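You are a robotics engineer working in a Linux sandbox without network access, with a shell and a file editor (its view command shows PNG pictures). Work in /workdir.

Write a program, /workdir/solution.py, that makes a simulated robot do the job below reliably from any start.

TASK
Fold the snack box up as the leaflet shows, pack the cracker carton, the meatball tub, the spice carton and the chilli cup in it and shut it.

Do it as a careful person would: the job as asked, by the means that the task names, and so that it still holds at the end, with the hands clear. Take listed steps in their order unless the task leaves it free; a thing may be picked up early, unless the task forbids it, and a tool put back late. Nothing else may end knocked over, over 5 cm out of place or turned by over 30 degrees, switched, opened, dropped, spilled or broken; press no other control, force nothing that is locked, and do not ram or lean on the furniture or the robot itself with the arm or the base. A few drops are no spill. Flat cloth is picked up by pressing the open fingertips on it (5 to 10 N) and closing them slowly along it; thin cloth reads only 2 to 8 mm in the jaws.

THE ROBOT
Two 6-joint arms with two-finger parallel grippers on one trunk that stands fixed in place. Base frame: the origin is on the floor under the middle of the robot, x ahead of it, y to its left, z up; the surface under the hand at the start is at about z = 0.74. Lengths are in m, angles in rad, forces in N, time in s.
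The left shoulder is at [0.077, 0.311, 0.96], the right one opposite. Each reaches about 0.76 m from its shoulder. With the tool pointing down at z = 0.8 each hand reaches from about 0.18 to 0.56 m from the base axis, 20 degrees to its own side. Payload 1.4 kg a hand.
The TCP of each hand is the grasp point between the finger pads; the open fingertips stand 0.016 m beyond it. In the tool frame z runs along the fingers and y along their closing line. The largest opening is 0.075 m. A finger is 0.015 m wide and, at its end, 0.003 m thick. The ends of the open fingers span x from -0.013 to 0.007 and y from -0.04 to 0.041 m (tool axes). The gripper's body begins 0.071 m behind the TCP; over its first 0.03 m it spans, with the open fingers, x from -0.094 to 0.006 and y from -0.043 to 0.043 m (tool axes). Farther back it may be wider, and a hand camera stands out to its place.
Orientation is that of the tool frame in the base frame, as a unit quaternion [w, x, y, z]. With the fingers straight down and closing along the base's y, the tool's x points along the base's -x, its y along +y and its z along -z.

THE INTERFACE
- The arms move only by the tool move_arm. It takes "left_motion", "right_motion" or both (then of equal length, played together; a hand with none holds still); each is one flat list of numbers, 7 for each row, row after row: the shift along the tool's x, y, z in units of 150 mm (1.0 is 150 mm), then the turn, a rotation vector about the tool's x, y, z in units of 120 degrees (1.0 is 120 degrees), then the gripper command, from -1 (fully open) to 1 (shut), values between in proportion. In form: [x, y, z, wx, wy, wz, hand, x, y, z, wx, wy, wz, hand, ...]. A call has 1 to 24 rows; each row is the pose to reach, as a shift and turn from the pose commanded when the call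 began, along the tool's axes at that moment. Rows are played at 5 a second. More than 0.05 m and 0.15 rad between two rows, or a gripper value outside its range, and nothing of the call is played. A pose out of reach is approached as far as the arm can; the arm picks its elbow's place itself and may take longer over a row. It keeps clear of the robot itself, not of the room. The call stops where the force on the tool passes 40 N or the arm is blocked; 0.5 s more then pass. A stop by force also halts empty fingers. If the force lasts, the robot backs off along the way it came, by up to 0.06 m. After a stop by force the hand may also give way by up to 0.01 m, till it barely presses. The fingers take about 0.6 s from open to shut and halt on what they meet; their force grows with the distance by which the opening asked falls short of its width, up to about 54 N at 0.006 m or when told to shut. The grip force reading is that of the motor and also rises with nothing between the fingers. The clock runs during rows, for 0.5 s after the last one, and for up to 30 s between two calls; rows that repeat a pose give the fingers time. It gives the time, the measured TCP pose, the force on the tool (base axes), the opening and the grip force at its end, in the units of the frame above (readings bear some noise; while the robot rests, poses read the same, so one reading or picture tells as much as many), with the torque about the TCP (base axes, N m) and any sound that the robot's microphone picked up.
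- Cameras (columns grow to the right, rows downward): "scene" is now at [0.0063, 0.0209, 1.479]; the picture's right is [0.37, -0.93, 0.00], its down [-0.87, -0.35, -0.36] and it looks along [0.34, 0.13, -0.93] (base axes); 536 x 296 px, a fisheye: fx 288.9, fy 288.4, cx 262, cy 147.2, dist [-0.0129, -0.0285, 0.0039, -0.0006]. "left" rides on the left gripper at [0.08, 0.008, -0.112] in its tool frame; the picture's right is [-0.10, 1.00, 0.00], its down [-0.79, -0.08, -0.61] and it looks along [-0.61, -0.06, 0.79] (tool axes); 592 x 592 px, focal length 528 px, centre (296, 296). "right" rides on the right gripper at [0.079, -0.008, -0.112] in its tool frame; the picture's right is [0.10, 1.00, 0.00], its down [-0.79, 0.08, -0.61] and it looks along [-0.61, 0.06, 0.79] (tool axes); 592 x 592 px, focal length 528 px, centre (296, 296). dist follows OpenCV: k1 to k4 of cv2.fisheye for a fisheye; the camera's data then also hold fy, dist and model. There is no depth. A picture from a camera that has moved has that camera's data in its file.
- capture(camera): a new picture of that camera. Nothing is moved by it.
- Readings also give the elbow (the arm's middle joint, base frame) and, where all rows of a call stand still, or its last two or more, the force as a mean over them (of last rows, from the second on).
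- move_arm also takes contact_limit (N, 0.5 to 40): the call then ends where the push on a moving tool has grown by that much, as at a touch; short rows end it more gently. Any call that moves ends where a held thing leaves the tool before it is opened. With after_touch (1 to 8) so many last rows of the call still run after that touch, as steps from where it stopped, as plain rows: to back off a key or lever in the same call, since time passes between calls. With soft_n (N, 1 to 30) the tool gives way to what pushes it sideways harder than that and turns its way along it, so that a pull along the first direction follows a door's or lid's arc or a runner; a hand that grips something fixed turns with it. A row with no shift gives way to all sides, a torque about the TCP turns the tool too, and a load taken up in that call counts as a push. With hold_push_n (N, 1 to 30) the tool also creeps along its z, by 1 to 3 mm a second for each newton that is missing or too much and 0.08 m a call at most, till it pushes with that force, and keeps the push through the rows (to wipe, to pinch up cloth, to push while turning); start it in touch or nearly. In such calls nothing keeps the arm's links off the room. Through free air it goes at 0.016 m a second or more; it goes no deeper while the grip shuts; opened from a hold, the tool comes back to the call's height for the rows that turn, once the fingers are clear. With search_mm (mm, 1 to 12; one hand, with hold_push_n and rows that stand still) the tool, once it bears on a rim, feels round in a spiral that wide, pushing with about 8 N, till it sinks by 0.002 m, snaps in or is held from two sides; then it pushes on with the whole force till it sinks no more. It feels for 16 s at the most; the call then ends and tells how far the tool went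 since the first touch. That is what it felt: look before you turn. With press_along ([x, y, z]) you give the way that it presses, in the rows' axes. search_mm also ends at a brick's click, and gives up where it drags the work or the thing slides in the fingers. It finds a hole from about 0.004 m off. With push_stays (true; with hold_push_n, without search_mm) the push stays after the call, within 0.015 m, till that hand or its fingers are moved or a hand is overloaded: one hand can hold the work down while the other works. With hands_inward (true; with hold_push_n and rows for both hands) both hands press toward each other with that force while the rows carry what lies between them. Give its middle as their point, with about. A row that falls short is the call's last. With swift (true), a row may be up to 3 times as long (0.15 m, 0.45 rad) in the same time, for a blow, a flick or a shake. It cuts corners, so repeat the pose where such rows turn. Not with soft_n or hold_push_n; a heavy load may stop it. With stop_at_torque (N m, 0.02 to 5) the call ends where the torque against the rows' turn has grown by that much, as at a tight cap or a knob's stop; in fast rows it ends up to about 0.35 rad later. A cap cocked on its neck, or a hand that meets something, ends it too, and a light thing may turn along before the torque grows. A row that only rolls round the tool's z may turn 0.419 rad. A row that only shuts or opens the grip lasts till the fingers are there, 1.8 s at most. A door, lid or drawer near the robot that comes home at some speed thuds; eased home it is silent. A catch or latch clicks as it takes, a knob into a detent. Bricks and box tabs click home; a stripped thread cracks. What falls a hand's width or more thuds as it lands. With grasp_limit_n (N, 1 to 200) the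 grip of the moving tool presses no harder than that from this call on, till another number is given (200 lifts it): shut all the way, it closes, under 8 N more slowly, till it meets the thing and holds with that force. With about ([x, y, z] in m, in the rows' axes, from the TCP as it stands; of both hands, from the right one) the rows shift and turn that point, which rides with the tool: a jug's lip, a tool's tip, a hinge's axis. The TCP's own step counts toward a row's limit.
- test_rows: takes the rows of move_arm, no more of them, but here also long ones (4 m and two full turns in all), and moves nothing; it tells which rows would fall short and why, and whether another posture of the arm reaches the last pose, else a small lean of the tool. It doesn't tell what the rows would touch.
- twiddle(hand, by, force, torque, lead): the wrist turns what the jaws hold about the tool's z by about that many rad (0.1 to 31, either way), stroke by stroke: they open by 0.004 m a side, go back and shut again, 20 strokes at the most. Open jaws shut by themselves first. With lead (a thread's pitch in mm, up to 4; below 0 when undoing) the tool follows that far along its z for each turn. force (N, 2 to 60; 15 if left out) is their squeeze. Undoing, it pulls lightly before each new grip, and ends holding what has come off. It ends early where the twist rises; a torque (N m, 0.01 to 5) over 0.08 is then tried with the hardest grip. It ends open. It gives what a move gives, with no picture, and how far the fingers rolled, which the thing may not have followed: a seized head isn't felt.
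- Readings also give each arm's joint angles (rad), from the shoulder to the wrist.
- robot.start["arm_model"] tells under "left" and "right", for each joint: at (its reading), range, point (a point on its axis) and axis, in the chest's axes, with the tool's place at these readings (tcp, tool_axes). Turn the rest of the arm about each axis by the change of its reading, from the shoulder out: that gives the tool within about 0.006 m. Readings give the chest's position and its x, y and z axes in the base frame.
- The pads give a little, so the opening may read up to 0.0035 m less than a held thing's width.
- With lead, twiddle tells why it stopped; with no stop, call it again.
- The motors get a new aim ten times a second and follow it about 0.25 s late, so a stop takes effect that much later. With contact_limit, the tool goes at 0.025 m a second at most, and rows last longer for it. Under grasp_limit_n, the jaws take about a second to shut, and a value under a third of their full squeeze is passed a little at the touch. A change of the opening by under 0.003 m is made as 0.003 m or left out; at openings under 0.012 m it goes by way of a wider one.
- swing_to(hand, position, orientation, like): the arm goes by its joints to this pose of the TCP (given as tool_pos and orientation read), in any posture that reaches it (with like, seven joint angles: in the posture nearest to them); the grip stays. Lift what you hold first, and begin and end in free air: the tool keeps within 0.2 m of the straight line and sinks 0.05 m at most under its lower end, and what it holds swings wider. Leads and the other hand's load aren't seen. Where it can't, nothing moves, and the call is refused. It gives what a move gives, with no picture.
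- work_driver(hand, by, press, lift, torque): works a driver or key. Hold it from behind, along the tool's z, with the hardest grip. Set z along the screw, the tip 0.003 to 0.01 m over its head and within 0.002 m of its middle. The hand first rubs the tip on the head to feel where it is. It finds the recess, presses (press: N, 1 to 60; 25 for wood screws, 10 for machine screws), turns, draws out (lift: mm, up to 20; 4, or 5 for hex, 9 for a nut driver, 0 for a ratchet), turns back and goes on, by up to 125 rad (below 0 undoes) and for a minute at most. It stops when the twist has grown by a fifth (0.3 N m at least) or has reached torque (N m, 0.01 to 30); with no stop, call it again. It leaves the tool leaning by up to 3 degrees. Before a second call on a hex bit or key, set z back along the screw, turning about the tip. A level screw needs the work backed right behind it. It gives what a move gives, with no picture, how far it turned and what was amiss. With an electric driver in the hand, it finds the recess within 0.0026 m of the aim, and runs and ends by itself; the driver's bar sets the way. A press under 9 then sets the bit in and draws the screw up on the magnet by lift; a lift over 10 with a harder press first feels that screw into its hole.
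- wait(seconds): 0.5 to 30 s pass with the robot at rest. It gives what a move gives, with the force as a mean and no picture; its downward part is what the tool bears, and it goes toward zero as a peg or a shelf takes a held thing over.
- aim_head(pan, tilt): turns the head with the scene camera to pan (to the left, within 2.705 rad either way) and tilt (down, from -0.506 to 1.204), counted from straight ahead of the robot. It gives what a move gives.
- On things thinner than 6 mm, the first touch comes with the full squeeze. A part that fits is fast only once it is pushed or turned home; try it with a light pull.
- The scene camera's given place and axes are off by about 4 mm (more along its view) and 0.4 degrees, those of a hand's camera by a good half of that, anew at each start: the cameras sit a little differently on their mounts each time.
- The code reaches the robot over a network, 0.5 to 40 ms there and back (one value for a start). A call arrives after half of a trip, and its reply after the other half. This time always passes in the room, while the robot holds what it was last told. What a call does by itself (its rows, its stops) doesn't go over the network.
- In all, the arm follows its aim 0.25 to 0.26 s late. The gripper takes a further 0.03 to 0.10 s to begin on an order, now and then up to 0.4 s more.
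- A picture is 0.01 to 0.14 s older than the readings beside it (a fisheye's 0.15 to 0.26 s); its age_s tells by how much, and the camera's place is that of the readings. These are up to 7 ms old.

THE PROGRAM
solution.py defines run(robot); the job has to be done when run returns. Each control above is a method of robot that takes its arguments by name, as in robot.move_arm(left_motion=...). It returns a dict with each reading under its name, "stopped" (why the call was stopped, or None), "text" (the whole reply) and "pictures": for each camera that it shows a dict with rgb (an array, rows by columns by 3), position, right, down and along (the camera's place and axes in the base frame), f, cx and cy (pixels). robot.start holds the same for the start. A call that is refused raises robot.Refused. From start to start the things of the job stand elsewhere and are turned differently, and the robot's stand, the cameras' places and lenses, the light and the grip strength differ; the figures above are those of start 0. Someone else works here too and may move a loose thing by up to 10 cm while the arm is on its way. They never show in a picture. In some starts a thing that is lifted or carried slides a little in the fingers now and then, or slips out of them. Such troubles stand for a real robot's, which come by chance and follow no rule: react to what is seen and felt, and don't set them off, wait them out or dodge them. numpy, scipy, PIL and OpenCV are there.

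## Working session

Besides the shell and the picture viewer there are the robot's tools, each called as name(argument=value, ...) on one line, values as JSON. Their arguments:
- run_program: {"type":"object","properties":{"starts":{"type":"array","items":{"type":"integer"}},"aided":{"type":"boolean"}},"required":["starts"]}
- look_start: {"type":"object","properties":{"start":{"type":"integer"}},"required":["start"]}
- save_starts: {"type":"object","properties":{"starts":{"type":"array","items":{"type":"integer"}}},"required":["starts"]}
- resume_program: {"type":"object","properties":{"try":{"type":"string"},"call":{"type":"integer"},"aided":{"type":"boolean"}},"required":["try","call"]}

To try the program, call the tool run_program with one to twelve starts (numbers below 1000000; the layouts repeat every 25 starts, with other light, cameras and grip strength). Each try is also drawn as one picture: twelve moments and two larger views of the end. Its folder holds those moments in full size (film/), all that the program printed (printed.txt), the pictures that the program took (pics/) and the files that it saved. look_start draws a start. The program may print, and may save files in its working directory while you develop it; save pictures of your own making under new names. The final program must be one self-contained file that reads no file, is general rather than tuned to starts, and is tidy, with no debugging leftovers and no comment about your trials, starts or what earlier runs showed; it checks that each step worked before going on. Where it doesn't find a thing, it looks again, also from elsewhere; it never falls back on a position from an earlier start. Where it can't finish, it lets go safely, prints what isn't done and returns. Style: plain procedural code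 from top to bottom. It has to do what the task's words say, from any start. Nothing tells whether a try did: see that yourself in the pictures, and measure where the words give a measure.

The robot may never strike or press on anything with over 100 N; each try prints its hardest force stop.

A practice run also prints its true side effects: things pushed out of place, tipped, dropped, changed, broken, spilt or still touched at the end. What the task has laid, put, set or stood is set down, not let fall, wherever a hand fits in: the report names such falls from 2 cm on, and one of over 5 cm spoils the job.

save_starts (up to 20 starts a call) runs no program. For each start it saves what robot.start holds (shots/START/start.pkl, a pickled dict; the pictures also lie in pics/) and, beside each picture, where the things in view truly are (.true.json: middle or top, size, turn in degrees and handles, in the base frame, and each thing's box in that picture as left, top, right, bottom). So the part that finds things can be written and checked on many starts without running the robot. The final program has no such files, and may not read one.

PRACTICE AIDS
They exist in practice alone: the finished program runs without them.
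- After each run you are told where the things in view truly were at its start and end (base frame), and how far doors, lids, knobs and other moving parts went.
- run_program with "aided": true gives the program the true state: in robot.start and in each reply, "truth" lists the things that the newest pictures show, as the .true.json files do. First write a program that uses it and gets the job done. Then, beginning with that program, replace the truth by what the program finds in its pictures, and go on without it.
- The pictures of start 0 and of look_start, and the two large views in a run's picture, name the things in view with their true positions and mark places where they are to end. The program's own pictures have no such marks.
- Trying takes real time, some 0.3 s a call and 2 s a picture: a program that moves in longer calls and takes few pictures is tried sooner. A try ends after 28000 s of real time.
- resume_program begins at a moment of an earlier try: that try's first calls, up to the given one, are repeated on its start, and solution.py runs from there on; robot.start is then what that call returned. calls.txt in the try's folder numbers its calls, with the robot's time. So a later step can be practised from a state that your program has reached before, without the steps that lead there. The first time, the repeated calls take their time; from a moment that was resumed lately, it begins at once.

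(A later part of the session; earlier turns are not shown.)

```bash
cd /workdir && cat src/c_route.py src/d_see.py
```

```text
# ------------------------------------------------------------------ routes through free air

FINGER_BALLS = vec([0, 11, 6], [0, -5, 7], [-13, -5, 7], [-3, -28, 9], [-30, -28, 9],
                   [-5, -55, 12], [-30, -55, 12], [-58, -55, 12])  # tool x, z and radius
HAND_BALLS = vec(*[[x, y, -88, 22] for x in (-12, -44, -76) for y in (-48, 0, 48)],
                 [-44, 0, -125, 38], [-44, 0, -165, 42], [40, 0, -115, 14], [82, 0, -115, 24])
BALL_GROUPS = [np.arange(*span) for span in ((0, 8), (8, 16), (16, 27), (27, 29), (29, 32), (31, 36), (35, 37))]
ROOM = 18  # that a route keeps from everything


def arm_balls(hand, q, width, true=False):
    """Middles and radii of balls that fill the fingers, the hand, its camera and the arm."""
    points, _, frames, tcp, axes = links(hand, q)
    if true:
        tcp, axes = true_pose(hand, q)
    x, z, radius = FINGER_BALLS.T
    local = np.vstack([np.c_[x, s * (width / 2 + radius - 4), z, radius] for s in (1, -1)] + [HAND_BALLS])
    arm = [points[4] + 58 * frames[3][0][:, 2], points[4], *np.linspace(points[3], points[2], 5), points[1]]
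    return np.vstack([tcp + local[:, :3] @ axes.T, arm]), np.r_[local[:, 3], [45] * len(arm)]


def card_points(spacing=10):
    """Points all over the box as it stands, in the base frame."""
    grid = np.mgrid[-140:141:spacing, -325:187:spacing].reshape(2, -1).T
    points = []
    for name, (turn, shift) in panel_frames(S["angles"]).items():
        outline = np.float32(PANELS[name][3])
        rim = np.linspace(outline, np.roll(outline, 1, 0), 16).reshape(-1, 2)
        flat = np.vstack([rim, grid[((grid > outline.min(0)) & (grid < outline.max(0) - 4)).all(1)]])
        points.append(np.c_[flat, np.ones(len(flat))] @ turn.T + shift)
    return from_box(np.vstack(points))


def off_trunk(middles):
    """How far points are from the trunk's plate and the arms' posts."""
    x, y, z = middles.T
    plate = np.linalg.norm(np.maximum(0, [x - 161, abs(y) - 467, 798 - z, z - 859]), axis=0)
    return np.minimum(plate, np.hypot(np.maximum(0, np.hypot(x - 67, abs(y) - 300) - 53), np.maximum(0, z - 978)))


def trunk_room(hand, q, width):
    middles, radii = arm_balls(hand, q, width)
    return (off_trunk(middles) - radii)[:-1].min()


def room_around(hand, width, things=None):
    """A function that tells how far the arm, at some joint angles, stays from everything known."""
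    other = OTHER[hand]
    others, sizes = arm_balls(other, joints_for(other, S["aim"][other]), read_width(other))
    things = KDTree(np.vstack([*(things or S["things"].values()), card_points()]))

    def room(q):
        middles, radii = arm_balls(hand, q, width)
        upper_arm, middles, radii = np.linspace(*middles[-2:], 8), middles[:-1], radii[:-1]
        arms = (np.linalg.norm(middles[:, None] - others, axis=2) - sizes).min(1) - 10
        own = np.linalg.norm(middles[:29, None] - upper_arm, axis=2).min(1) - 45 - radii[:29]
        return min(own.min(), (np.min([things.query(middles)[0], middles[:, 2] - TABLE, off_trunk(middles), arms], axis=0) - radii).min())

    return room


def joint_steps(first, last, size):
    count = 1 + int(np.linalg.norm((last - first) * vec(1.4, 1.4, 1.2, 1, 1, 1)) / size)
    return np.linspace(first, last, count + 1)[1:]


def route(hand, first, last, width):
    """Joint angles by way of which the arm gets from first to last without touching anything, or None."""
    room = room_around(hand, width)
    ends = [(q, room(q) - 2) for q in (first, last)]

    def free(a, b):
        return all(room(q) > min([ROOM] + [near + 25 * np.linalg.norm(q - end) for end, near in ends])
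                   for q in joint_steps(a, b, 0.04)[::-1])

    def raised(q, by):
        tcp, axes = links(hand, q)[3:]
        return np.clip(joints_at(hand, tcp + by * unit(Z - axes[:, 2]), axes), JOINT_LOW + 0.1, JOINT_HIGH - 0.1)

    if free(first, last):
        return [last]
    chance, trees = np.random.default_rng(0), ([[first]], [[last]])
    for attempt in range(600):
        tree, facing_tree = trees[attempt % 2], trees[1 - attempt % 2]
        chain = tree[0] if attempt < 6 else tree[chance.integers(len(tree))]
        q = raised(chain[-1], 50 * (1 + attempt // 2) if attempt < 6 else 30) + (attempt >= 6) * chance.normal(0, 0.22, 6)
        if (q > JOINT_LOW + 0.08).all() and (q < JOINT_HIGH - 0.08).all() and q[2] > 0.5 and free(chain[-1], q):
            tree.append(chain + [q])
            nearest = min(facing_tree, key=lambda c: np.linalg.norm(c[-1] - q))
            if free(q, nearest[-1]):
                return (chain + [q] + nearest[::-1])[::1 - 2 * (attempt % 2)][1:]
    return None


def swing(hand, goal, rest=0):
    """Go round everything to an aim in free air; the grip stays."""
    now, q = S["aim"][hand], joints_for(hand, S["aim"][hand])
    stations = route(hand, q, joints_for(hand, goal), read_width(hand))
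    if stations is None:
        raise Trouble("no free way for the " + hand + " hand")
    way = []
    for first, last in zip([q] + stations, stations):
        for q in joint_steps(first, last, 0.14):
            tcp, axes = true_pose(hand, q)
            way.append(aim(tcp + FINGER_END * axes[:, 2], axes, now["width"], squeeze=now["squeeze"]))
        way.append(way[-1])
    play({hand: way[:-1] + way[-1:] * rest})


# ------------------------------------------------------------------ cameras


def picture_pose(picture):
    axes = Rotation.from_matrix(np.c_[picture["right"], picture["down"], picture["along"]]).as_matrix()
    return 1000 * vec(*picture["position"]), axes


def view_of(camera, picture):
    """A picture with its colours balanced, and with where the arms were when it was taken."""
    rgb = cv2.GaussianBlur(picture["rgb"].astype(np.float32), (0, 0), 0.6 if camera == "scene" else 0.8)
    coarse = cv2.blur(rgb, (7, 7))[::7, ::7].reshape(-1, 3) + 1
    cast = np.log(coarse[coarse[:, 1] > 40] / coarse[coarse[:, 1] > 40, 1:2])
    warmth = cast[:, 0] - cast[:, 2]
    rgb /= np.exp(np.median(cast[warmth < np.percentile(warmth, 5) + 0.15], axis=0)).astype(np.float32)
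    place, axes = picture_pose(picture)
    slope = np.hypot(*np.gradient(np.log(rgb[..., 0] + 15)))
    busy = cv2.GaussianBlur(slope, (0, 0), 0.8 if camera == "scene" else 2) - cv2.GaussianBlur(slope, (0, 0), 8)
    view = {"camera": camera, "lens": picture, "rgb": rgb, "warm": rgb[..., 0] - rgb[..., 2], "busy": busy,
            "pose": (place, axes), "nudge": np.zeros(6)}
    if camera in HANDS:
        offset, turn = S["mount"][camera]
        view["q"] = joints_at(camera, place - axes @ turn.T @ offset, axes @ turn.T)
    view["clear"] = clear_of_arms(view, rgb.shape[:2])
    return view


def snap(camera):
    return view_of(camera, call("capture", camera=camera)["pictures"][camera])


def camera_pose(view):
    if view["camera"] in HANDS:
        tcp, tool = true_pose(view["camera"], view["q"])
        offset, turn = S["mount"][view["camera"]]
        place, axes = tcp + tool @ offset, tool @ turn
    else:
        place, axes = view["pose"]
    slip = S["errors"][view["camera"]][18:24] + view["nudge"]
    return place + axes @ slip[:3], axes @ spin(slip[3:])


def project(view, points):
    """Pixel places of points of the base frame."""
    (place, axes), lens = camera_pose(view), view["lens"]
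    ray = (points - place) @ axes
    flat = ray[..., :2] / np.maximum(ray[..., 2:], 1)
    if "dist" in lens:
        angle = np.arctan(np.linalg.norm(flat, axis=-1, keepdims=True))
        flat = unit(flat) * angle * np.polyval([*lens["dist"][::-1], 1], angle**2)
    return flat * [lens["f"], lens.get("fy", lens["f"])] + [lens["cx"] - 0.5, lens["cy"] - 0.5]


def sample(image, pixels):
    pixels = np.float32(pixels)
    return cv2.remap(image, pixels[..., 0], pixels[..., 1], cv2.INTER_LINEAR)


def clear_of_arms(view, size):
    """The picture's pixels that show no arm."""
    (place, axes), f = camera_pose(view), view["lens"]["f"]
    clear = np.ones(size, np.uint8)
    for hand in HANDS:
        own = hand == view["camera"]
        middles, radii = arm_balls(hand, view["q"] if own else read_joints(hand), OPEN if own else read_width(hand), true=True)
        clear[int(0.78 * size[0]):] *= not own
        for part in BALL_GROUPS:
            seen = part[((middles[part] - place) @ axes[:, 2] > radii[part] + 10)]
            rims = middles[seen, None] + radii[seen, None, None] * (CIRCLE @ axes.T)
            if len(seen):
                cv2.fillConvexPoly(clear, cv2.convexHull(np.int32(project(view, rims).reshape(-1, 2).clip(-5000, 5000))), 0)
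    return cv2.erode(clear, np.ones((int(f / 50),) * 2), borderValue=0)


def top_view(view, image, height=0):
    """The image as it lies on a level plane at this height over the table; rows go with x and columns with y."""
    return sample(image, project(view, TOP_GRID + (TABLE + height) * Z))


CIRCLE = vec(*[heading(degrees) for degrees in range(0, 360, 30)])
TOP_STEP = 3
TOP_GRID = np.moveaxis(np.mgrid[0:960:TOP_STEP, -840:660:TOP_STEP, 0:1], 0, -1)[:, :, 0].astype(float)


# ------------------------------------------------------------------ seeing the box

SLOTS = [[(s * 32, 72), (s * 68.6, 72), (s * 68.6, 76.5), (s * 32, 76.5)][::s] for s in (1, -1)]
MAP_ORIGIN = vec(-150, -335)
LEEWAY = (0.6, 0.0015)


def blank_map():
    """The flat blank in half millimetres: each panel's number, or -1."""
    chart = np.full((1060, 600), -1, np.int8)
    for number, outline in [*enumerate(panel[3] for panel in PANELS.values()), *[(-1, slot) for slot in SLOTS]]:
        cv2.fillPoly(chart, [np.int32(32 * (vec(*outline) - MAP_ORIGIN))], number, shift=4)
    return chart


def panel_at(points):
    column, row = np.moveaxis(np.int32(np.clip(2 * (points[..., :2] - MAP_ORIGIN) + 0.5, 0, [599, 1059])), -1, 0)
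    return BLANK[row, column]


def rim_points():
    """Points along the panels' outlines: their panel, place, outward direction and whether the edge is a cut one."""
    rows = []
    for number, outline in [*enumerate(panel[3] for panel in PANELS.values()), *[(0, slot) for slot in SLOTS]]:
        for a, b in zip(vec(*outline), np.roll(outline, -1, 0)):
            length, (x, y) = np.linalg.norm(b - a), unit(b - a)
            for t in np.linspace(2, length - 2, int(length / 4)) * (length >= 8):
                rows.append([number, *(a + t * vec(x, y)), 0, -y, x, 0])
    numbers, places, outward = np.int32(rows)[:, 0], vec(*rows)[:, 1:4], vec(*rows)[:, 4:]
    return numbers, places, outward, panel_at(places + outward) < 0


BLANK = blank_map()
RIM_PANEL, RIM, RIM_OUT, RIM_CUT = rim_points()


def placed_panels():
    """Turns and shifts that take the flat blank's points into the base frame, by panel number."""
    turns, shifts = zip(*panel_frames(S["angles"]).values())
    return rot(Z, S["box"][2]) @ np.array(turns), from_box(shifts)


def placed(panels, numbers, points):
    return np.einsum("nij,nj->ni", panels[0][numbers], points) + panels[1][numbers]


def first_hit(panels, eye, points):
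    """The panel that the line of sight through each point meets first (or -1), and how far beyond the point."""
    turns, shifts = panels
    start = np.einsum("pi,pij->pj", eye - shifts, turns)[:, None]
    rays = unit(points - eye) @ turns
    far = (CARD * (start[..., 2] > CARD / 2) - start[..., 2]) / (rays[..., 2] + 1e-9)
    far[(far < 0) | (panel_at(start + far[..., None] * rays) != np.arange(len(turns))[:, None])] = np.inf
    return np.where(np.isinf(far.min(0)), -1, far.argmin(0)), far.min(0) - np.linalg.norm(points - eye, axis=1)


def card_edges(view):
    """The rim points that this view should show, and which of them show as a line rather than as the end of the card."""
    panels, eye = placed_panels(), camera_pose(view)[0]
    turns = panels[0][RIM_PANEL]
    local = np.einsum("ni,nij->nj", eye - panels[1][RIM_PANEL], turns) - RIM
    flat = RIM + CARD * Z * (local[:, 2:] > CARD / 2)
    points, out = placed(panels, RIM_PANEL, flat), np.einsum("nij,nj->ni", turns, RIM_OUT)
    pixels = project(view, points)
    along = unit(project(view, points + np.cross(out, turns[:, :, 2])) - pixels)
    normals = along[:, ::-1] * [1, -1]
    scale = ((project(view, points + out) - pixels) * normals).sum(1)
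    thick = abs(((project(view, points + CARD * turns[:, :, 2]) - pixels) * normals).sum(1))
    inward = out * (2.5 / np.maximum(abs(scale), 0.01))[:, None]
    inner, outer = (first_hit(panels, eye, points + s * inward)[0] for s in (-1, 1))
    bare, level = RIM_CUT & (first_hit(panels, eye, points)[1] > -3), turns[:, 2, 2] > 0.9
    fluted = bare & ((local * RIM_OUT).sum(1) > 0) & (thick > 1.5)
    apart = bare & (inner == RIM_PANEL) & (outer >= 0) & (abs((turns[:, :, 2] * panels[0][outer, :, 2]).sum(1)) < 0.8)
    line = (fluted | apart) & ~level
    flat[line & fluted, 2] = CARD / 2
    keep = (line | (inner == RIM_PANEL) & ((outer < 0) | fluted)) & (sample(view["clear"], pixels[None])[0] > 0)
    pixels = project(view, placed(panels, RIM_PANEL, flat))
    return np.flatnonzero(keep), flat[keep], pixels[keep], (normals * np.sign(scale)[:, None])[keep], line[keep]


def find_edges(view, pixels, normals, line, reach):
    """Where, within reach along each normal, the card's colour ends or a line lies, and whether it is plain enough."""
    if not len(pixels):
        return pixels, np.zeros(0, bool)
    offsets = np.arange(-reach - 2, reach + 2.1, 0.5)
    spots = pixels[:, None] + offsets[:, None] * normals[:, None]
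    warm, busy = (np.mean([sample(view[image], spots + aside * normals[:, None, ::-1] * [1, -1]) for aside in (-2, 0, 2)], axis=0)
                  for image in ("warm", "busy"))
    plain = np.where(line[:, None], busy[:, 3:-3] / 0.006, warm[:, 1:-5] - warm[:, 5:-1])
    peaks = (plain[:, 1:-1] >= plain[:, :-2]) & (plain[:, 1:-1] > plain[:, 2:])
    worth = peaks * np.minimum(plain[:, 1:-1], 0.7 * plain.max(1, keepdims=True)) / (1 + (offsets[4:-4] / reach)**2)
    rows, best = np.arange(len(pixels)), worth.argmax(1)
    before, peak, after = (plain[rows, best + i] for i in range(3))
    offset = offsets[4:-4][best] + 0.25 * np.clip((before - after) / np.minimum(before - 2 * peak + after, -1e-3), -2, 2)
    least = np.where(line, 1, np.maximum(5, 0.22 * warm[rows, best + 1]))
    return pixels + offset[:, None] * normals, peaks[rows, best] & (peak > least)


def misfit_of(view, rims, flat, spots, normals):
    return lambda: ((project(view, placed(placed_panels(), RIM_PANEL[rims], flat)) - spots) * normals).sum(1)


def rims_of(panels):
    return np.isin(RIM_PANEL, [list(PANELS).index(name) for name in panels])


def match_card(view, reach, panels=PANELS):
    """Pair the panels' expected edges with those in the picture; returns what tells how far they lie apart."""
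    rims, flat, pixels, normals, line = card_edges(view)
    spots, found = find_edges(view, pixels, normals, line, max(1.5, reach * (0.4 if view["camera"] == "scene" else 1)))
    view["support"] = rims, found
    found = found & rims_of(panels)[rims]
    return misfit_of(view, rims[found], flat[found], spots[found], normals[found])


def own_knobs(view, leeway):
    """A view's camera may be off by itself, by about the leeway in mm and rad."""
    return [(view["nudge"], i, 0, leeway[i // 3]) for i in range(6)]


def slopes_of(misfit, knobs):
    """The misfit, and how it changes when each knob (holder, key, expected value, spread) is turned by its spread."""
    now, slopes = misfit(), []
    for holder, key, _, spread in knobs:
        holder[key] += spread / 1000
        slopes.append(1000 * (misfit() - now))
        holder[key] -= spread / 1000
    return now, np.array(slopes)


def adjust(views, knobs, reaches, panels=PANELS, leeway=LEEWAY):
    """Turn the knobs till the model's edges lie on those of the views."""
    shared = len(knobs)
    knobs = knobs + [knob for view in views for knob in own_knobs(view, leeway)]
    for reach in reaches:
        misfits = [match_card(view, reach, panels) for view in views]
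        for _ in range(2):
            weight, pull = np.eye(len(knobs)), vec(*[(usual - holder[key]) / spread for holder, key, usual, spread in knobs])
            for number, misfit in enumerate(misfits):
                own = np.r_[:shared, shared + 6 * number + np.arange(6)]
                now, slopes = slopes_of(misfit, [knobs[i] for i in own])
                trusted = slopes / (1 + (4 * now / reach)**2) / (reach / 2)**2
                weight[np.ix_(own, own)] += trusted @ slopes.T
                pull[own] -= trusted @ now
            for (holder, key, _, spread), change in zip(knobs, np.linalg.solve(weight, pull)):
                holder[key] += spread * change


def card_mask(view):
    red, green, blue = np.moveaxis(view["rgb"] + 3, -1, 0)
    return (red > 1.25 * blue) & (red < 2.6 * blue) & (green > 0.66 * red) & (green > 1.08 * blue) & (red > 35)


def search_box(view, yaws, within=1000):
    """The place and yaw at which the box, folded as it is, covers the card in this view best, and how well."""
    evidence = top_view(view, view["clear"] * np.where(card_mask(view), 1, -1).astype(np.float32))
    evidence, eye, was = np.pad(evidence, 125), camera_pose(view)[0], S["box"]
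    allowed, results = np.linalg.norm(TOP_GRID[..., :2] - was[:2], axis=-1) < within, []
    for yaw in yaws:
        S["box"] = vec(*was[:2], yaw)
        panels, shape = placed_panels(), np.zeros((251, 251), np.float32)
        for number, (_, _, _, outline) in enumerate(PANELS.values()):
            corners = placed(panels, [number] * len(outline), np.c_[outline, np.ones(len(outline))])
            shadow = eye + (corners - eye) * (TABLE - eye[2]) / (corners[:, 2:] - eye[2])
            cv2.fillPoly(shape, [np.int32(16 * ((shadow[:, 1::-1] - was[1::-1]) / TOP_STEP + 125))], 1, shift=4)
        cover = np.where(allowed, cv2.matchTemplate(evidence, shape, cv2.TM_CCORR), -np.inf)
        results.append((cover.max(), cover.max() / shape.sum(), *TOP_GRID[np.unravel_index(cover.argmax(), cover.shape)][:2], yaw))
    S["box"] = was
    return vec(*max(results)[2:]), max(results)[1]
```

```bash
cd /workdir && cat src/e_look.py src/f_survey.py src/g_hold.py
```

```text
# ------------------------------------------------------------------ looking

USUAL_ERRORS = vec(*[0] * 7, 0.0005, 0.002, 0.009, 0.009, 0, *[0] * 12)
ERROR_SPREAD = vec(*[0.02] * 3, *[0.05] * 3, 1e-6, 0.002, 0.003, 0.012, 0.015, 0.01, *[12] * 3, *[0.012] * 3, *[2.5] * 3, *[0.004] * 3)
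PARKED = {"left": aim([250, 500, 980], lean(225, 15, -90), OPEN), "right": aim([200, -600, 980], lean(115, 15, -90), OPEN)}


def park():
    for hand in HANDS:
        if np.linalg.norm(S["aim"][hand]["tip"] - PARKED[hand]["tip"]) > 5:
            swing(hand, PARKED[hand])


def outlooks(hand, targets, count, far, steep=0.64):
    """Aims in free air from which the hand's camera sees one of the targets steeply from above."""
    chance, room, goals = np.random.default_rng(S.setdefault("looks", 0)), room_around(hand, OPEN), []
    offset, turn = S["mount"][hand]
    S["looks"] += 1
    for _ in range(4000):
        axes = lean(*chance.uniform([0, 0, 0], [360, 50, 360]))
        sight = axes @ turn @ unit(vec(0, -0.2, 1))
        goal = aim(chance.choice(targets) - chance.uniform(*far) * sight + axes @ (FINGER_END * Z - offset), axes, OPEN)
        if sight[2] < -steep and spare(hand, goal) > 0.2 and room(joints_for(hand, goal)) > 35:
            goals.append(goal)
            if len(goals) == count:
                break
    return goals


def telling_views(hand, goals, knobs, count, haste):
    """Those of the aims whose pictures together tell most about the knobs, in a short round."""
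    news, q, known, chosen = [], joints_for(hand, S["aim"][hand]), np.eye(len(knobs)), []
    for goal in goals:
        view = {"camera": hand, "lens": S["lens"][hand], "q": joints_for(hand, goal), "nudge": np.zeros(6)}
        view["clear"] = clear_of_arms(view, (int(2 * view["lens"]["cy"]), int(2 * view["lens"]["cx"])))
        slopes = slopes_of(misfit_of(view, *card_edges(view)[:4]), knobs + own_knobs(view, LEEWAY))[1] / 3
        shared, own = slopes[:-6], slopes[-6:]
        news.append((shared @ shared.T - shared @ own.T @ np.linalg.solve(own @ own.T + np.eye(6), own @ shared.T), view["q"], goal))
    for _ in range(min(count, len(news))):
        gains = [np.linalg.slogdet(known + told)[1] - haste * np.linalg.norm(place - q) for told, place, _ in news]
        chosen.append(news.pop(np.argmax(gains)))
        known = known + chosen[-1][0]
    while chosen:
        _, q, goal = chosen.pop(np.argmin([np.linalg.norm(place - q) for _, place, _ in chosen]))
        yield goal


def snap_from(hand, goal):
    """A view from this aim, or None where the arm doesn't get there."""
    if read_width(hand) < OPEN - 3:
        set_jaws(hand, OPEN)
    try:
        swing(hand, goal, rest=3)
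    except Trouble:
        return None
    return snap(hand)


def support(views, among=None, afresh=True):
    """How many of these rim points the views show where they are expected, and how many they should show."""
    for view in views * afresh:
        match_card(view, 3)
    rims, found = (np.concatenate(part) for part in zip(*[view["support"] for view in views]))
    found = found if among is None else found[among[rims]]
    return int(found.sum()), len(found)


def register(view):
    """Find by how much the camera of this view is off, the box's place being known. Tells whether that worked."""
    seeming, (place, axes) = search_box(view, S["box"][2] + np.arange(-8, 9, 2), 60)[0], camera_pose(view)
    turn = rot(Z, S["box"][2] - seeming[2])
    moved = turn @ (place - [*seeming[:2], 0]) + [*S["box"][:2], 0]
    view["nudge"][:] = *((moved - place) @ axes), *unspin(axes.T @ turn @ axes)
    adjust([view], [], (20, 14, 8, 5, 3), leeway=(15, 0.05))
    found, expected = support([view])
    return found > max(40, 0.7 * expected)


def calibrate(hand, count):
    """Learn where the hand truly is, and how its joints drag, from views of the flat blank."""
    errors, views, drags = S["errors"][hand], [], []
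    knobs = [(errors, i, USUAL_ERRORS[i], ERROR_SPREAD[i]) for i in range(24)]
    for _ in range(3):
        for goal in telling_views(hand, outlooks(hand, card_points(), 70, (200, 330)), knobs, count - len(views), 0):
            view = snap_from(hand, goal)
            if view and register(view):
                views.append(view)
                drags.append((joints_at(hand, *S["sent"][hand]) - view["q"]) * S["sense"][hand])
                adjust(views, knobs, (4,))
        if len(views) >= 0.8 * count:
            adjust(views, knobs, (3, 2))
            S["lag"][hand] = np.clip(np.median(drags, axis=0), 0, 3 * USUAL_LAG)
            return views
    raise Trouble("the " + hand + " hand's camera does not show the blank well enough")


def agreement(views):
    found, expected = support(views)
    return found - 0.5 * expected


def place_knobs():
    return [(S["box"], i, S["box"][i], spread) for i, spread in enumerate((15, 15, 8))]


def doubt(name, doubtful):
    if is_locked(name):
        return 0.3
    return 40 if name in doubtful else 1 if abs(S["angles"][name]) < 3 else 4


def angle_knobs(doubtful):
    return [(S["angles"], name, S["angles"][name], doubt(name, doubtful)) for name in CREASES]


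def steady(doubtful):
    """The panels that can be trusted to stand as they are thought to."""
    loose = [*doubtful, "back wall"] if S["angles"]["back wall"] > 5 else doubtful
    return [name for name in PANELS if not any(name in family(other) for other in loose) or is_locked(name)]


def find_box(folds):
    """Park the arms and find the box in the scene picture; it is folded in one of these ways."""
    park()
    view, was, results = snap("scene"), S["box"], []
    for angles in folds:
        S["box"], S["angles"] = was, dict(angles)
        S["box"] = search_box(view, was[2] + np.arange(-45, 46, 3), 250)[0]
        adjust([view], place_knobs(), (16, 8, 4), steady([]))
        results.append((agreement([view]), S["box"], S["angles"]))
    _, S["box"], S["angles"] = max(results, key=lambda result: result[0])
    return view


def choose(views, guesses, spread):
    """Take that of the guessed angles with which the box's edges agree best with the views."""
    usual, worth = dict(S["angles"]), []
    for guess in guesses:
        S["angles"].update(guess)
        worth.append(agreement(views) - 2 * (sum(guess[name] - usual[name] for name in guess) / spread)**2)
    S["angles"].update(guesses[np.argmax(worth)])


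def scan(views, name, spread):
    angles = S["angles"][name] + np.arange(-4 * spread, 4 * spread + 1, 2 if name in ("lid", "back wall") else 4)
    choose(views, [{name: angle} for angle in np.unique(np.clip(angles, -10, 165))], spread)


def fit_box(views, doubtful):
    """Fit the box's place and angles to the views. Tells whether they bear the result out."""
    adjust(views, place_knobs(), (20, 12, 6), steady(doubtful))
    for name in CREASES:
        found, expected = support(views, rims_of(family(name) if name in ("front wall", "lid") else [name]))
        if name in ROLLED:
            if name == "front wall" and not S["seated"] and (set(ROLLED) & set(doubtful) or found < 0.6 * (expected - 4)):
                loose = [(wall, 0) for wall in range(0, 64, 4)] + [(wall, curl) for wall in (45, 52) for curl in range(6, 124, 6)]
                choose(views, [ROLLED] + [{"front wall": wall, **curled(curl)} for wall, curl in loose], 150)
        elif name in doubtful:
            scan(views, name, 40)
        elif found < 0.7 * (expected - 4) and not is_locked(name):
            scan(views, name, 6)
    adjust(views, place_knobs() + angle_knobs(doubtful), (8, 6, 4, 3))
    seen = [support(views)] + [support(views, rims_of(family(name)) & RIM_CUT, False) for name in set(doubtful) - set(steady(doubtful))]
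    return all(found > max(8, 0.6 * expected) for found, expected in seen[:1 if is_shut() else None])


def measure(views, doubtful, hands):
    """Add views from these hands, one after the other, till they tell how the box stands."""
    targets = [from_box(on_panel(name, [*np.mean(PANELS[name][3], axis=0), 1])) for name in ["base", *doubtful]]
    for hand in hands:
        goals = outlooks(hand, targets, 24, (230, 380))
        more = [snap_from(hand, goal) for goal in telling_views(hand, goals, place_knobs() + angle_knobs(doubtful), 2, 0.7)]
        views += [view for view in more if view]
        if any(more) and fit_box(views, doubtful):
            return
        swing(hand, PARKED[hand])
    raise Trouble("the pictures do not show how the box stands")


def look(doubtful=(), before=None):
    """Measure where the box stands and how it is folded; before holds the angles that it had before the last step."""
    folds = [S["angles"]] + [before] * bool(doubtful)
    if is_rolled() and "inner wall" in doubtful:
        folds.append({**S["angles"], "front wall": 50, **curled(100)})
    if S["angles"]["back wall"] > 65 and "lid" in doubtful:
        folds += [{**S["angles"], **GAPING}, {**S["angles"], **GAPING, "back wall": 85, "lid": 70}]
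    view = find_box(folds)
    if S["calibrated"]:
        measure([view], doubtful, ("right", "left", "right", "left"))


# ------------------------------------------------------------------ the surroundings

LEAFLET = vec(193, 420, 265)  # how far it leans back, its width and its height
BOARD_TOP = 9


def brightness(view):
    return np.log(view["rgb"].mean(2) + 10)


def find_table_edge(view):
    """The x from which on the table lies: the farthest line across the top view at which the brightness steps."""
    image = top_view(view, np.where(view["clear"] & ~card_mask(view), brightness(view), np.nan).astype(np.float32))
    steps_seen = [0]
    for slope in np.linspace(-0.06, 0.06, 13):
        sheared = cv2.warpAffine(image, np.float32([[1, 0, 0], [slope, 1, -200 * slope]]), image.shape[::-1])[:130, 100:380]
        step = sheared[2:] - sheared[:-2]
        strong = np.maximum((step > 0.08).sum(1), (step < -0.08).sum(1)) > np.maximum(40, 0.7 * np.isfinite(step).sum(1))
        steps_seen += list(TOP_STEP * np.flatnonzero(strong))
    return max(steps_seen)


def leaflet_points(x, y, yaw, across, up):
    return vec(x, y, TABLE) + np.stack([up, across, up], -1) * LEAFLET @ rot(Z, yaw).T


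def find_leaflet(view):
    """Points all over the leaflet: the leaning sheet whose rim is brighter than what lies beside it."""
    image, best = np.where(view["clear"], brightness(view), np.nan).astype(np.float32), (-np.inf,)
    run, ends = np.linspace(0.02, 0.98, 16), np.ones(16)
    across, up = np.r_[run - 0.5, -ends / 2, ends / 2], np.r_[0 * ends, run * 0.8, run * 0.8]
    inward = np.r_[0 * ends, ends, -ends] * 0.015, np.r_[ends, 0 * ends, 0 * ends] * 0.02
    places = np.mgrid[480:840:5, -540:160:6, 0:1].reshape(3, -1, 1).transpose(1, 2, 0)
    for yaw in range(-36, 37, 2):
        inner, outer = (sample(image, project(view, places + leaflet_points(0, 0, yaw, across + s * inward[0], up + s * inward[1])))
                        for s in (1, -1))
        scores = np.nan_to_num(np.clip(inner - outer, -0.15, 0.15) - 0.04).sum(1)
        best = max(best, (scores.max(), *places[scores.argmax(), 0, :2], yaw))
    return leaflet_points(*best[1:], *np.mgrid[-0.5:0.51:0.025, 0:1.01:0.025].reshape(2, -1))


def board_mask(view):
    red, green, blue = np.moveaxis(view["rgb"] + 3, -1, 0)
    return (green > 2.2 * blue) & (red > green) & (red < 1.7 * green)


def find_board(view):
    """The outline of the yellow board that the goods stand on."""
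    yellow = top_view(view, np.uint8(board_mask(view)), BOARD_TOP)
    _, labels, sizes, _ = cv2.connectedComponentsWithStats(cv2.morphologyEx(yellow, cv2.MORPH_OPEN, np.ones((2, 2))))
    if len(sizes) < 2:
        raise Trouble("the goods' board is not in view")
    return cv2.boxPoints(cv2.minAreaRect(np.float32(TOP_GRID[labels == 1 + sizes[1:, 4].argmax(), :2])))


def board_points(height):
    a, b, c, d = np.c_[S["board"], [TABLE + height] * 4]
    return np.linspace(np.linspace(a, b, 25), np.linspace(d, c, 25), 25).reshape(-1, 3)


def survey():
    """With the arms out of the way, find the blank, the leaflet, the board and the table's edge."""
    S["box"], S["angles"] = vec(400, -200, 0), dict.fromkeys(CREASES, 0.0)
    park()
    for pan, tilt in ((0, 1.12), (-0.25, 1.18), (0.25, 1.05)):
        call("aim_head", pan=pan, tilt=tilt)
        view = snap("scene")
        S["box"], cover = search_box(view, range(-180, 180, 3))
        if cover > 0.7:
            adjust([view], place_knobs(), (8, 4))
            S["edge"], S["board"] = find_table_edge(view), find_board(view)
            S["things"] = {"leaflet": find_leaflet(view), "board": board_points(35)}
            return
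    raise Trouble("the flat box is not in view")


# ------------------------------------------------------------------ holding and shifting the box


def box_in_place(hand):
    view = snap(hand)
    adjust([view], [], (12, 7), leeway=(3, 0.005))
    match_card(view, 6)
    return view["support"][1].sum() >= 0.3 * (len(view["support"][1]) - 30)


def arrive(hand, goal):
    """Come through free air to an aim by the box, and see from there that the box is still where it was."""
    if abs(read_width(hand) - goal["width"]) > 4:
        set_jaws(hand, goal["width"])
    swing(hand, goal, rest=2)
    if S["calibrated"] and not box_in_place(hand):
        raise Trouble("the box is not where it was")


def press(hand, spot, axes, force):
    """Come down on a spot of the box lightly with the shut fingers, then bear on it."""
    goal = at(spot, axes)
    arrive(hand, moved(goal, 45 * Z))
    move(hand, [moved(goal, 15 * Z)])
    move(hand, [moved(goal, -3 * Z), moved(goal, -3 * Z, force=-force * Z)], step=5)
    move(hand, [dict(goal, tip=read_tip(hand), force=-force * Z)])


def reaching(hand, spot, toward, by, roll=0):
    """Tool axes for a spot of the box, leant by so much, or otherwise where the arm's reach or the trunk needs it."""
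    def margin(axes):
        goal = at(spot, axes)
        return min(0, spare(hand, goal) - 0.15, (trunk_room(hand, joints_for(hand, goal), 0) - 20) / 200)

    return max([lean(toward, angle, roll) for angle in (*range(by, 50, 3), *range(by, -21, -3))], key=margin)


def hold_front():
    """The left hand holds the box down by its flat front wall."""
    press("left", (0, 95, 2), reaching("left", (0, 95, 2), 115, 32), 14)


def hold_wall_top(x=0, by=35, force=12):
    press("left", (x, 77, 53), tilted(-12, by), force)


def hold_wall():
    """The left hand grips the rolled front wall and bears down on it."""
    goal = at((5, 78, 28), tilted(-28, 0), 35)
    arrive("left", moved(goal, 60 * Z))
    move("left", [goal, dict(goal, width=15)])
    move("left", [dict(goal, width=9, squeeze=9)], rest=3, grasp_limit_n=25)
    move("left", [dict(goal, width=9, squeeze=9, force=-8 * Z)])


def let_go(hand):
    """Take the load off a hand where it stands, open what it grips and draw it back."""
    goal, width = S["aim"][hand], read_width(hand)
    here = aim(read_tip(hand), goal["axes"], width)
    if goal["force"].any():
        move(hand, [dict(here, width=goal["width"], squeeze=goal["squeeze"])], step=15)
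    if goal["squeeze"] or (width > 1 and S["reply"][hand + "_grasp_force"] > 3):
        here = dict(here, width=min(OPEN, width + 20))
        move(hand, [here], rest=2)
    move(hand, [moved(backed(here, 3), 3 * Z), moved(backed(here, 25), 25 * Z)], step=15)


def ways_with_box(hands, place):
    """The ways along which these hands go with the box to a new place; the box is then taken to be there."""
    first, turn = S["box"], rot(Z, -S["box"][2])
    held = {hand: dict(S["aim"][hand], tip=to_box(S["aim"][hand]["tip"]), axes=turn @ S["aim"][hand]["axes"]) for hand in hands}
    ways = {hand: [] for hand in hands}
    for S["box"] in np.linspace(first, place, 3 + int(np.linalg.norm((place - first) * [1, 1, 4]) / 10)):
        for hand, goal in held.items():
            ways[hand].append(at(**goal))
    return ways


def slide(place):
    """Slide the flat blank under the right hand; to turn it as well takes both hands."""
    front, back = (0, 145, 3), (0, -200, 3)
    toward = bearing(to_box(shoulder("left")) - front)
    if abs(place[2] - S["box"][2]) > 4 and spare("left", at(front, reaching("left", front, toward, 15))) > 0.1:
        press("right", back, reaching("right", back, bearing(to_box(shoulder("right")) - back), 0), 9)
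        press("left", front, reaching("left", front, toward, 15), 7)
        hands = HANDS
    else:
        press("right", (0, -40, 2), reaching("right", (0, -40, 2), bearing(to_box(shoulder("right"))), 0), 9)
        hands, place = ["right"], vec(*place[:2], S["box"][2])
    work(ways_with_box(hands, place + 0.08 * (place - S["box"])), close=4)
    for hand in hands:
        let_go(hand)


def side_grip(end, y=0, leaning=0, height=25):
    s = ENDS[end]
    return end + " side", (s * (90.5 + height), y), 90 + s * (90 + leaning), -s


def take(grip, force, room=45, opening=30, hold=None):
    """Pinch a panel with the right hand; first the left one takes hold of the box, if it is to."""
    arrive("right", backed(pinching(grip, width=opening), room))
    if hold:
        hold()
    move("right", [pinching(grip, width=opening)], step=20)
    for _ in range(3):
        move("right", [pinching(grip)], rest=3, grasp_limit_n=force)
        if read_width("right") < 4:
            return
    raise Trouble("the jaws did not close on the " + grip[0])


def carry(place):
    """Move the box by the upright side that is the easier to reach."""
    shift = np.r_[place[:2] - S["box"][:2], 0]
    grips = [side_grip(end, 10, height=30) for end in ENDS if S["angles"][end + " side"] > 60]
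    grip = max(grips, key=lambda grip: min(spare("right", moved(pinching(grip), t * shift)) for t in (0, 1)))
    take(grip, 30)
    play(ways_with_box(["right"], place))
    let_go("right")
```

```bash
cd /workdir && cat src/h_fold.py src/j_shut.py
```

```text
# ------------------------------------------------------------------ folding


def lift_side(end):
    """Hook the back ear between the fingertips, edge to edge, and tip it up; its side comes along."""
    s, y = ENDS[end], -104

    def hooked(tip, tilt, width, finger, down=0.0, squeeze=0):
        return at(tip, lean(0, -s * tilt), width, finger, (0, 0, -down), squeeze)

    arrive("right", hooked((s * 145, y, 60), -4, 66, s))
    hold_front()
    move("right", [hooked((s * 145, y, 22), -4, 66, s)], rest=2, grasp_limit_n=7.5)
    move("right", [hooked((s * 145, y, 1), -4, 66, s), hooked((s * 145, y, 0), -4, 66, s, 3)], step=4)
    floor = to_box(read_tip("right", s))[2]
    work({"right": [at((s * 138, y, floor), lean(0, 4 * s), 66, s, (-2 * s, 0, -2))]}, firm=3, close=3)
    outer = vec(*to_box(read_tip("right", s))[:2], floor)
    closing = zip(np.r_[np.arange(66, 42, -2.5), 43.5, 43.5, 43.5], [-3.5, -2.7, -1.9, -1, 0] + [1] * 8, [2, 5, 9] + [12] * 10)
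    play({"right": [hooked(outer, -4, 66, s, 3, 66)] + [hooked(outer + [-s * width, 0, 2], tilt, width, -s, down, width)
                                                       for width, tilt, down in closing]})
    inner = vec(*to_box(read_tip("right", s))[:2], floor) - 43 * s * X
    for _ in range(4):
        if read_width("right") > 41:
            move("right", [hooked(inner, 1, 43, -s, 9, 43)], step=4, rest=2, grasp_limit_n=22)
        if read_width("right") < 43.5:
            break
    if not 41 < read_width("right") < 44:
        raise Trouble("the fingertips did not catch the " + end + " side")
    inner = vec(*to_box(read_tip("right", -s))[:2], floor + 1)
    move("right", [hooked(inner, 6, 43, -s, 12, 43)], turn=3)
    for tilt, down in ((12, 8), (25, 2), (40, 2), (48, 2)):
        move("right", [hooked(inner + tilt / 12 * Z, tilt, 43, -s, down, 43)], turn=4)
    inner, up = to_box(read_tip("right", -s)), -lean(0, -s * 48)[:, 2]
    move("right", [hooked(inner + Z, 48, 43, -s, 0, 43)], rest=1)
    move("right", [hooked(inner + out * up + rise * Z, tilt, width, -s)
                   for out, rise, tilt, width in ((2, 0, 48, 48), (10, 0, 45, 50), (20, 8, 36, 50), (20, 45, 10, 50))], step=10)
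    S["angles"][end + " side"] = 20
    let_go("left")


def raise_side(end):
    """Sweep the lifted side up by its edge, turn it far inward in the jaws and press its crease."""
    s, name, y = ENDS[end], end + " side", -40
    now, aslant = S["angles"][name], 82
    deep = min(19, 49 * np.sin(np.radians(now)) - 2)

    def behind_edge(angle, width, push=0.0):
        axes = lean(0, s * (90 - aslant))
        tip = on_panel(name, (s * 140.4, y, 0), {name: angle}) + deep * axes[:, 2]
        return at(tip, axes, width, s, push * vec(-s, 0, 0.15), 5 * (width == 2))

    def on_face(angle, tool, width=2, push=(0, 0)):
        tip = on_panel(name, (s * (140.4 - deep), y, 0), {name: angle})
        return at(tip, lean(0, s * (90 - tool)), width, s, push[0] * rot(Y, s * push[1]) @ -Z, 5 * (width == 2))

    arrive("right", moved(behind_edge(now, 45), (9 * s, 0, 55)))
    hold_front()
    move("right", [moved(behind_edge(now, 45), (9 * s, 0, 12))], grasp_limit_n=50)
    move("right", [moved(behind_edge(now, 45), 8 * s * X), behind_edge(now, 45, 1.5)], step=4)
    sweep = [behind_edge(*values) for values in np.linspace((now, 45, 2.2), (max(now, 66), 22, 3), 12)]
    closing = [behind_edge(aslant, width, 2.5) for width in (15, 8, 2, 2, 2, 2, 2)]
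    play(braced("right", sweep + closing))
    if not 0.8 < read_width("right") < 4:
        raise Trouble("the jaws did not catch the " + name)
    move("right", [on_face(angle, angle, push=(2, 0)) for angle in np.linspace(aslant, 130, 7)])
    pressing = steps(S["aim"]["right"], [on_face(130, 130, 2, (7, 30)), on_face(132, 132, 27, (10, 30)), on_face(135, 105, 30, (11, 27)),
                                         on_face(140, 80, 30, (14, 20)), on_face(152, 76, 30, (22, 15))], 10, 5.5)
    play(braced("right", pressing + pressing[-1:] * 3))
    play(braced("right", steps(pressing[-1], [on_face(135, 80, 30, (5, 25)), on_face(115, 85, 30), on_face(85, 90, 35)], 8, 5.5)))
    S["angles"][name] = 85
    move("right", [moved(S["aim"]["right"], 40 * Z)])
    let_go("left")


def crease(grip, peak, hold, giving=None):
    """Pinch a panel, turn it about its crease up to the peak and ease it back; other panels give by so many degrees."""
    name, now, rest = grip[0], dict(S["angles"]), 0.55 * peak - 3

    def turned(angle, width=2):
        share = np.clip((angle - 60) / (peak - 60), 0, 1)
        return pinching(grip, {name: angle, **{other: now[other] + share * by for other, by in (giving or {}).items()}}, width)

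    take(grip, 40, opening=35, hold=hold)
    move("right", [turned(angle) for angle in np.r_[np.linspace(now[name], peak, 16), np.linspace(peak, rest, 8)]], turn=8)
    S["angles"][name] = rest
    move("right", [turned(rest, 25)], rest=1)
    move("right", [backed(turned(rest, 25), 40)], step=20)
    let_go("left")


def flatten(name, spot, along, slant, flip, away, hold):
    """Set the jaws across the V of a panel and its parent and shut them, so that the crease keeps a right angle.

    spot lies on the crease; the fingers point along it, slanted toward the V's opening, and come from the direction away.
    """
    parent, hinge, out, outline = PANELS[name]
    out, length, now = vec(*out, 0), max((vec(*outline) - hinge) @ out), S["angles"][name]
    turn, shift = panel_frames(S["angles"])[parent]

    def astride(angle, extra=0, force=0, back=0):
        gape = np.radians(180 - angle)
        low, high = -31 * out, (length if length < 45 else 31) * (Z * np.sin(gape) - out * np.cos(gape))
        split = max(np.arctan2((high - low) @ out, (high - low) @ Z), gape / 4)
        closing, opening = out * np.sin(split) + Z * np.cos(split), Z * np.sin(split) - out * np.cos(split)
        deep = max(low @ opening, high @ opening) + 5
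        first, last = -deep * np.tan(split) - 1.2, min(length, deep / np.cos(gape - split)) * np.sin(gape - split) + 1.2
        tip = vec(*spot, CARD / 2) + (deep - 6) * opening + (first + last) / 2 * closing + back * away
        axes = facing(along * np.cos(np.radians(slant)) + opening * np.sin(np.radians(slant)), flip * np.cross(along, opening))
        return at(turn @ tip + shift, turn @ axes, min(OPEN, last - first + extra), 0, -force * turn @ out)

    arrive("right", astride(now, 20, back=55))
    hold()
    move("right", [astride(now, 12)], grasp_limit_n=45)
    play({"right": [astride(angle, force=1.8) for angle in np.arange(now, 174, 6)] + [dict(astride(174, force=1), squeeze=8)] * 3})
    play({"right": [astride(angle) for angle in (160, 145, 130, 115, 100)] + [astride(88, 15)] * 2})
    S["angles"][name] = 92
    move("right", [astride(88, 15, back=55)])
    let_go("left")


def turn_front_ear(end):
    s, side = ENDS[end], end + " side"
    spot = (-70 * s, 170, 2)
    axes = reaching("left", spot, 112, 34, -90) if s > 0 else reaching("left", spot, 90, 34)
    crease((end + " front ear", (s * 122, 123), 90 + 90 * s, -1), 152, lambda: press("left", spot, axes, 12),
           {side: max(0, 88 - S["angles"][side])})


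def raise_front_wall():
    """The right hand tips the box, the left fingers slip under the inner wall's edge and push the front wall up."""
    grip = side_grip("far", -50, -22)
    take(grip, 40)
    held, pivot, tipping = S["aim"]["right"], from_box([0, -324, 0]), rot(rot(Z, S["box"][2]) @ X, 5)
    move("right", [dict(held, tip=pivot + tipping @ (held["tip"] - pivot) + 6 * Z, axes=tipping @ held["axes"])], step=10)
    set_jaws("left", 0)
    swing("left", at((0, 212, 60), tilted(-30, 42)))
    move("left", [at((0, 205, 20), tilted(-30, 42))], step=10)
    move("left", [at((0, 166, 12), tilted(-30, 42))], step=5)
    move("right", [held, pinching(grip, {"far side": 84}, force=-14 * Z)], step=10)

    def on_arc(angle, radius, by, inward):
        out, up = rot(X, angle) @ Y, rot(X, angle) @ Z
        return at(BASE_Y * Y + radius * out, tilted(-30, by), force=2 * up - inward * out)

    arc = ((8, 88, 42, 0.8), (26, 84, 42, 0.8), (47, 78, 40, 0.6), (65, 75, 36, 0.3), (80, 74, 33, 0), (98, 75, 30, 0))
    play(braced("left", steps(S["aim"]["left"], [on_arc(*values) for values in arc], 7, 5.5)))
    shove("left", [on_arc(*arc[-1])], 4)
    move("left", [dict(on_arc(angle, 75, by, 0), force=0 * Z) for angle, by in ((80, 33), (60, 42), (45, 42))], step=10)
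    move("left", [at((0, 175, 65), tilted(-30, 42))])
    S["angles"].update({"front wall": 48, **curled(15)})
    let_go("right")


def roll_front_wall():
    """Stand the front wall up and roll the inner wall over the ears, down into the box."""
    grip, now = side_grip("far", -50, -22), S["angles"]

    def rolling(wall, curl, off=0):
        slope = wall + curl
        folds = {"front wall": wall, "wall top": min(90, 0.85 * curl), "inner wall": curl - min(90, 0.85 * curl)}
        tip, inside = (on_panel("inner wall", (0, 174, z - off), folds) for z in (-1, 0))
        by, width, force = (np.interp(slope, (60, 105, 118, 135, 150, 165, 180, 195), values) for values in (
            (42, 28, 28, 22, 16, 10, 5, 0), (0, 0, 5, 25, 45, 55, 55, 50), (1, 2, 3, 3, 5, 5, 6, 4)))
        return at(tip, tilted(-30, by), width, -1, (off == 0) * force * (inside - tip))

    wall, curl = now["front wall"], min(105, now["wall top"] + now["inner wall"])
    take(grip, 40)
    move("right", [pinching(grip, {"far side": 84}, force=-14 * Z)], step=10)
    arrive("left", rolling(wall, curl, 40))
    move("left", [rolling(wall, curl, 5)], step=10)
    shove("left", [rolling(angle, curl) for angle in np.linspace(wall, 90, 6)], 5)
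    move("right", [pinching(grip, {"far side": 89}, force=-16 * Z)], step=10)
    for angle in np.linspace(curl, 105, 7)[1:]:
        shove("left", [rolling(90, angle)], 9)
    S["angles"].update(ROLLED)
    for z, width, force in ((36, 44, 5), (28, 39, 4), (18, 35, 4), (7, 31, 1)):
        shove("left", [at((0, 83 - width, z), tilted(-30, 0), width, -1, -force * Z)], 12, close=3)
    seat_tabs()


def reseat_tabs():
    take(side_grip("far", -50, -22), 40)
    move("right", [dict(S["aim"]["right"], force=-16 * Z)])
    arrive("left", at((0, 78, 80), tilted(-30, 0), 30))
    move("left", [at((0, 78, 8), tilted(-30, 0), 30)], step=15)
    seat_tabs()


def seat_tabs():
    """Shut the jaws on the rolled wall, draw its inner half down and press on its top till both tabs click into their slots."""
    axes, heard = tilted(-30, 0), S["clicks"]
    for _ in range(4):
        if read_width("left") > 11:
            move("left", [at((0, 82, 7), axes, 9, 1, -Z, 9)], rest=5, grasp_limit_n=50)
    if read_width("left") > 11:
        raise Trouble("the inner wall does not lie against the front wall")
    for width, squeeze in ((9, 9), (13, 0), (17, 0)):
        play(braced("left", [at((0, 73, 10), axes, width, -1, (0, 5, -5), squeeze)] * 2))
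    play(braced("left", steps(S["aim"]["left"], [at((0, 66, 10), axes, 24, -1)], 3, 5)))
    move("left", [at((0, 78, 75), axes, 24)])
    set_jaws("left", 0)
    goal = at((0, 75, 53), tilted(-20, 10))
    move("left", [moved(goal, 15 * Z)])
    for force in (8, 14, 22):
        if force == 8 or S["clicks"] < heard + 2:
            move("left", [goal, dict(goal, force=-force * Z)][force > 8:], step=5, rest=2)
    S["seated"] = S["clicks"] >= heard + 2
    let_go("left")
    let_go("right")


def turn_back_ear(end):
    s = ENDS[end]
    crease((end + " back ear", (s * 122, -121), 90 + 90 * s, 1), 150, hold_wall_top)


def flatten_back_ear(end):
    s = ENDS[end]
    flatten(end + " back ear", (s * 120.5, -EAR_Y), -s * X, 0, s, s * X, hold_wall_top)


def raise_back_wall():
    """Pitch the box up about its back crease; the table holds the back wall down."""
    take(side_grip("far", -45, 37, 27), 55, room=60, opening=25)
    held, pivot, axis = S["aim"]["right"], from_box([0, -BASE_Y, 1]), rot(Z, S["box"][2]) @ X

    def pitched(angle, down):
        return dict(held, tip=pivot + rot(axis, angle) @ (held["tip"] - pivot), axes=rot(axis, angle) @ held["axes"], force=-down * Z)

    move("right", [pitched(angle, min(5, angle / 12)) for angle in np.r_[6:91:6, 83:54:-7]])
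    move("right", [pitched(angle, 0) for angle in np.linspace(50, 0, 8)])
    S["angles"].update({"back wall": 27, "lid": 4})
    let_go("right")


def raise_lid():
    """Pinch the flap, stand the lid upright and push down along it, which creases it at the back wall."""
    grip, wall, lid = ("flap", (0, -308), 34, 1), S["angles"]["back wall"], S["angles"]["lid"]

    def standing(wall_angle, slope, force=(0, 0, 0), width=2):
        return pinching(grip, {"back wall": wall_angle, "lid": slope - wall_angle}, width, force)

    take(grip, 40, room=55, opening=50, hold=hold_wall_top)
    move("right", [standing(*angles) for angles in np.linspace((wall, wall + lid), (50, 90), 9)[1:]])
    move("right", [standing(angle, slope, -down * Z) for angle, slope, down in (
        (30, 90, 1), (15, 90, 3), (5, 90, 4), (5, 102, 4), (5, 90, 3), (15, 90, 1), (40, 90, 0), (27, 80, 0))])
    S["angles"].update({"back wall": 23, "lid": 43})
    move("right", [standing(27, 80, width=30)], rest=1)
    move("right", [backed(standing(27, 80, width=30), 45)], step=20)
    let_go("left")


def turn_wing(end):
    s = ENDS[end]
    crease((end + " wing", (s * 116, -248), 90 if s > 0 else 62, 1), 112, hold_wall)


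def flatten_wing(end):
    s = ENDS[end]
    flatten(end + " wing", (s * WING_X, -240), Y, 25 * (s < 0), s, unit(s * X - Z), hold_wall)


def turn_flap():
    crease(("flap", (0, -308), 54, 1), 118, lambda: hold_wall_top(10, 50, 16), {"lid": -10, "back wall": -13})


# ------------------------------------------------------------------ shutting

def behind_wall(angle, by, width, out, force=(0, 0, 0)):
    """The aim that has the right hand's lower finger on the back wall's outside, so far out from its foot."""
    tip = on_panel("back wall", (-10, -BASE_Y - out, -2), {"back wall": angle})
    return at(tip, rot(X, by) @ tilted(-15, 0), width, -1, force)


def lower_lid():
    """One finger pushes the back wall upright, then the other brings the lid down till its wings are inside."""
    now = S["angles"]["back wall"]
    arrive("right", moved(behind_wall(now, 57, 8, 43), (0, -45, 8)))
    hold_wall_top(10, 50, 16)
    move("right", [moved(behind_wall(now, 57, 8, 43), -15 * Y)], step=10)
    shove("right", [behind_wall(angle, 57 + min(9, (angle - now) / 4), 8, 43, (0, 0.5, -0.125))
                    for angle in np.linspace(now, 90, 9)[1:]], 10, close=2)
    push = min(8, np.linalg.norm(S["aim"]["right"]["force"]))
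    for by, width in ((60, 20), (55, 35), (48, 50), (42, 60), (36, 62)):
        play(braced("right", [behind_wall(90, by, width, 38, (0, push, -3))]))
    move("right", [at((-12, -85, 35), rot(X, 38) @ tilted(-15, 0), 64, -1, 1.5 * Y)])
    here = to_box(read_tip("left"))
    move("left", [at(spot, tilted(-10, 50)) for spot in (here, here + (0, 6, 6), (-12, 115, 70), (-12, 110, 100))], step=12)


def shut_lid():
    """The left finger bends the flap in behind the front wall and guides it down while the right hand presses the lid."""
    behind, axes = at((-12, -85, 35), rot(X, 38) @ tilted(-15, 0), 64, -1), tilted(-10, 50)

    def on_lid(z, by, forward, down):
        return at((-12, -84 + 68 * np.cos(np.radians(by)), z), rot(X, by) @ tilted(-15, 0), 68, 1, (0, forward, -down))

    if S["angles"]["back wall"] < 65:
        lower_lid()
    else:
        arrive("right", moved(behind, (0, -25, 25)))
        arrive("left", at((-12, 120, 110), axes))
        move("right", [behind], step=8)
    S["angles"].update({"back wall": 86, "lid": 72})
    for y, z in ((92, 94), (84, 86), (74, 81), (64, 78), (54, 76), (53, 67), (54, 58)):
        work({"left": [at((-12, y, z), axes)], "right": [behind]}, firm=4.5, close=3)
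    push = min(4, read_push("left") @ rot(Z, S["box"][2]) @ -Y)
    for z, by, down in ((68, 34, 2), (62, 30, 5), (58, 28, 7), (55, 26, 9)):
        play({"left": [at((-12, 58, 58), axes, force=-push * Y)], "right": [on_lid(z, by, push, down)]})
    inside = to_box(read_tip("left"))[1]
    for share in (0.5, 0):
        play({"left": [at((-12, 76 + share * (inside - 76), 60), axes, force=-share * push * Y)], "right": [on_lid(53, 26, share * push, 9)]})
    move("left", [at((10, 100, 70), axes), at((10, 100, 100), axes)], step=12)
    move("left", [at((0, 58, 105), tilted(-10, 30))])
    move("left", [at((0, 58, z), tilted(-10, 30), force=-down * Z) for z, down in ((70, 0), (60, 4), (52, 10))], step=6, rest=1)
    S["angles"].update(SHUT)
    easy = dict(S["aim"]["right"], force=0 * Z)
    move("right", [easy, moved(easy, (0, -12, 10)), moved(easy, (0, -40, 60))], step=12)
    let_go("left")
```

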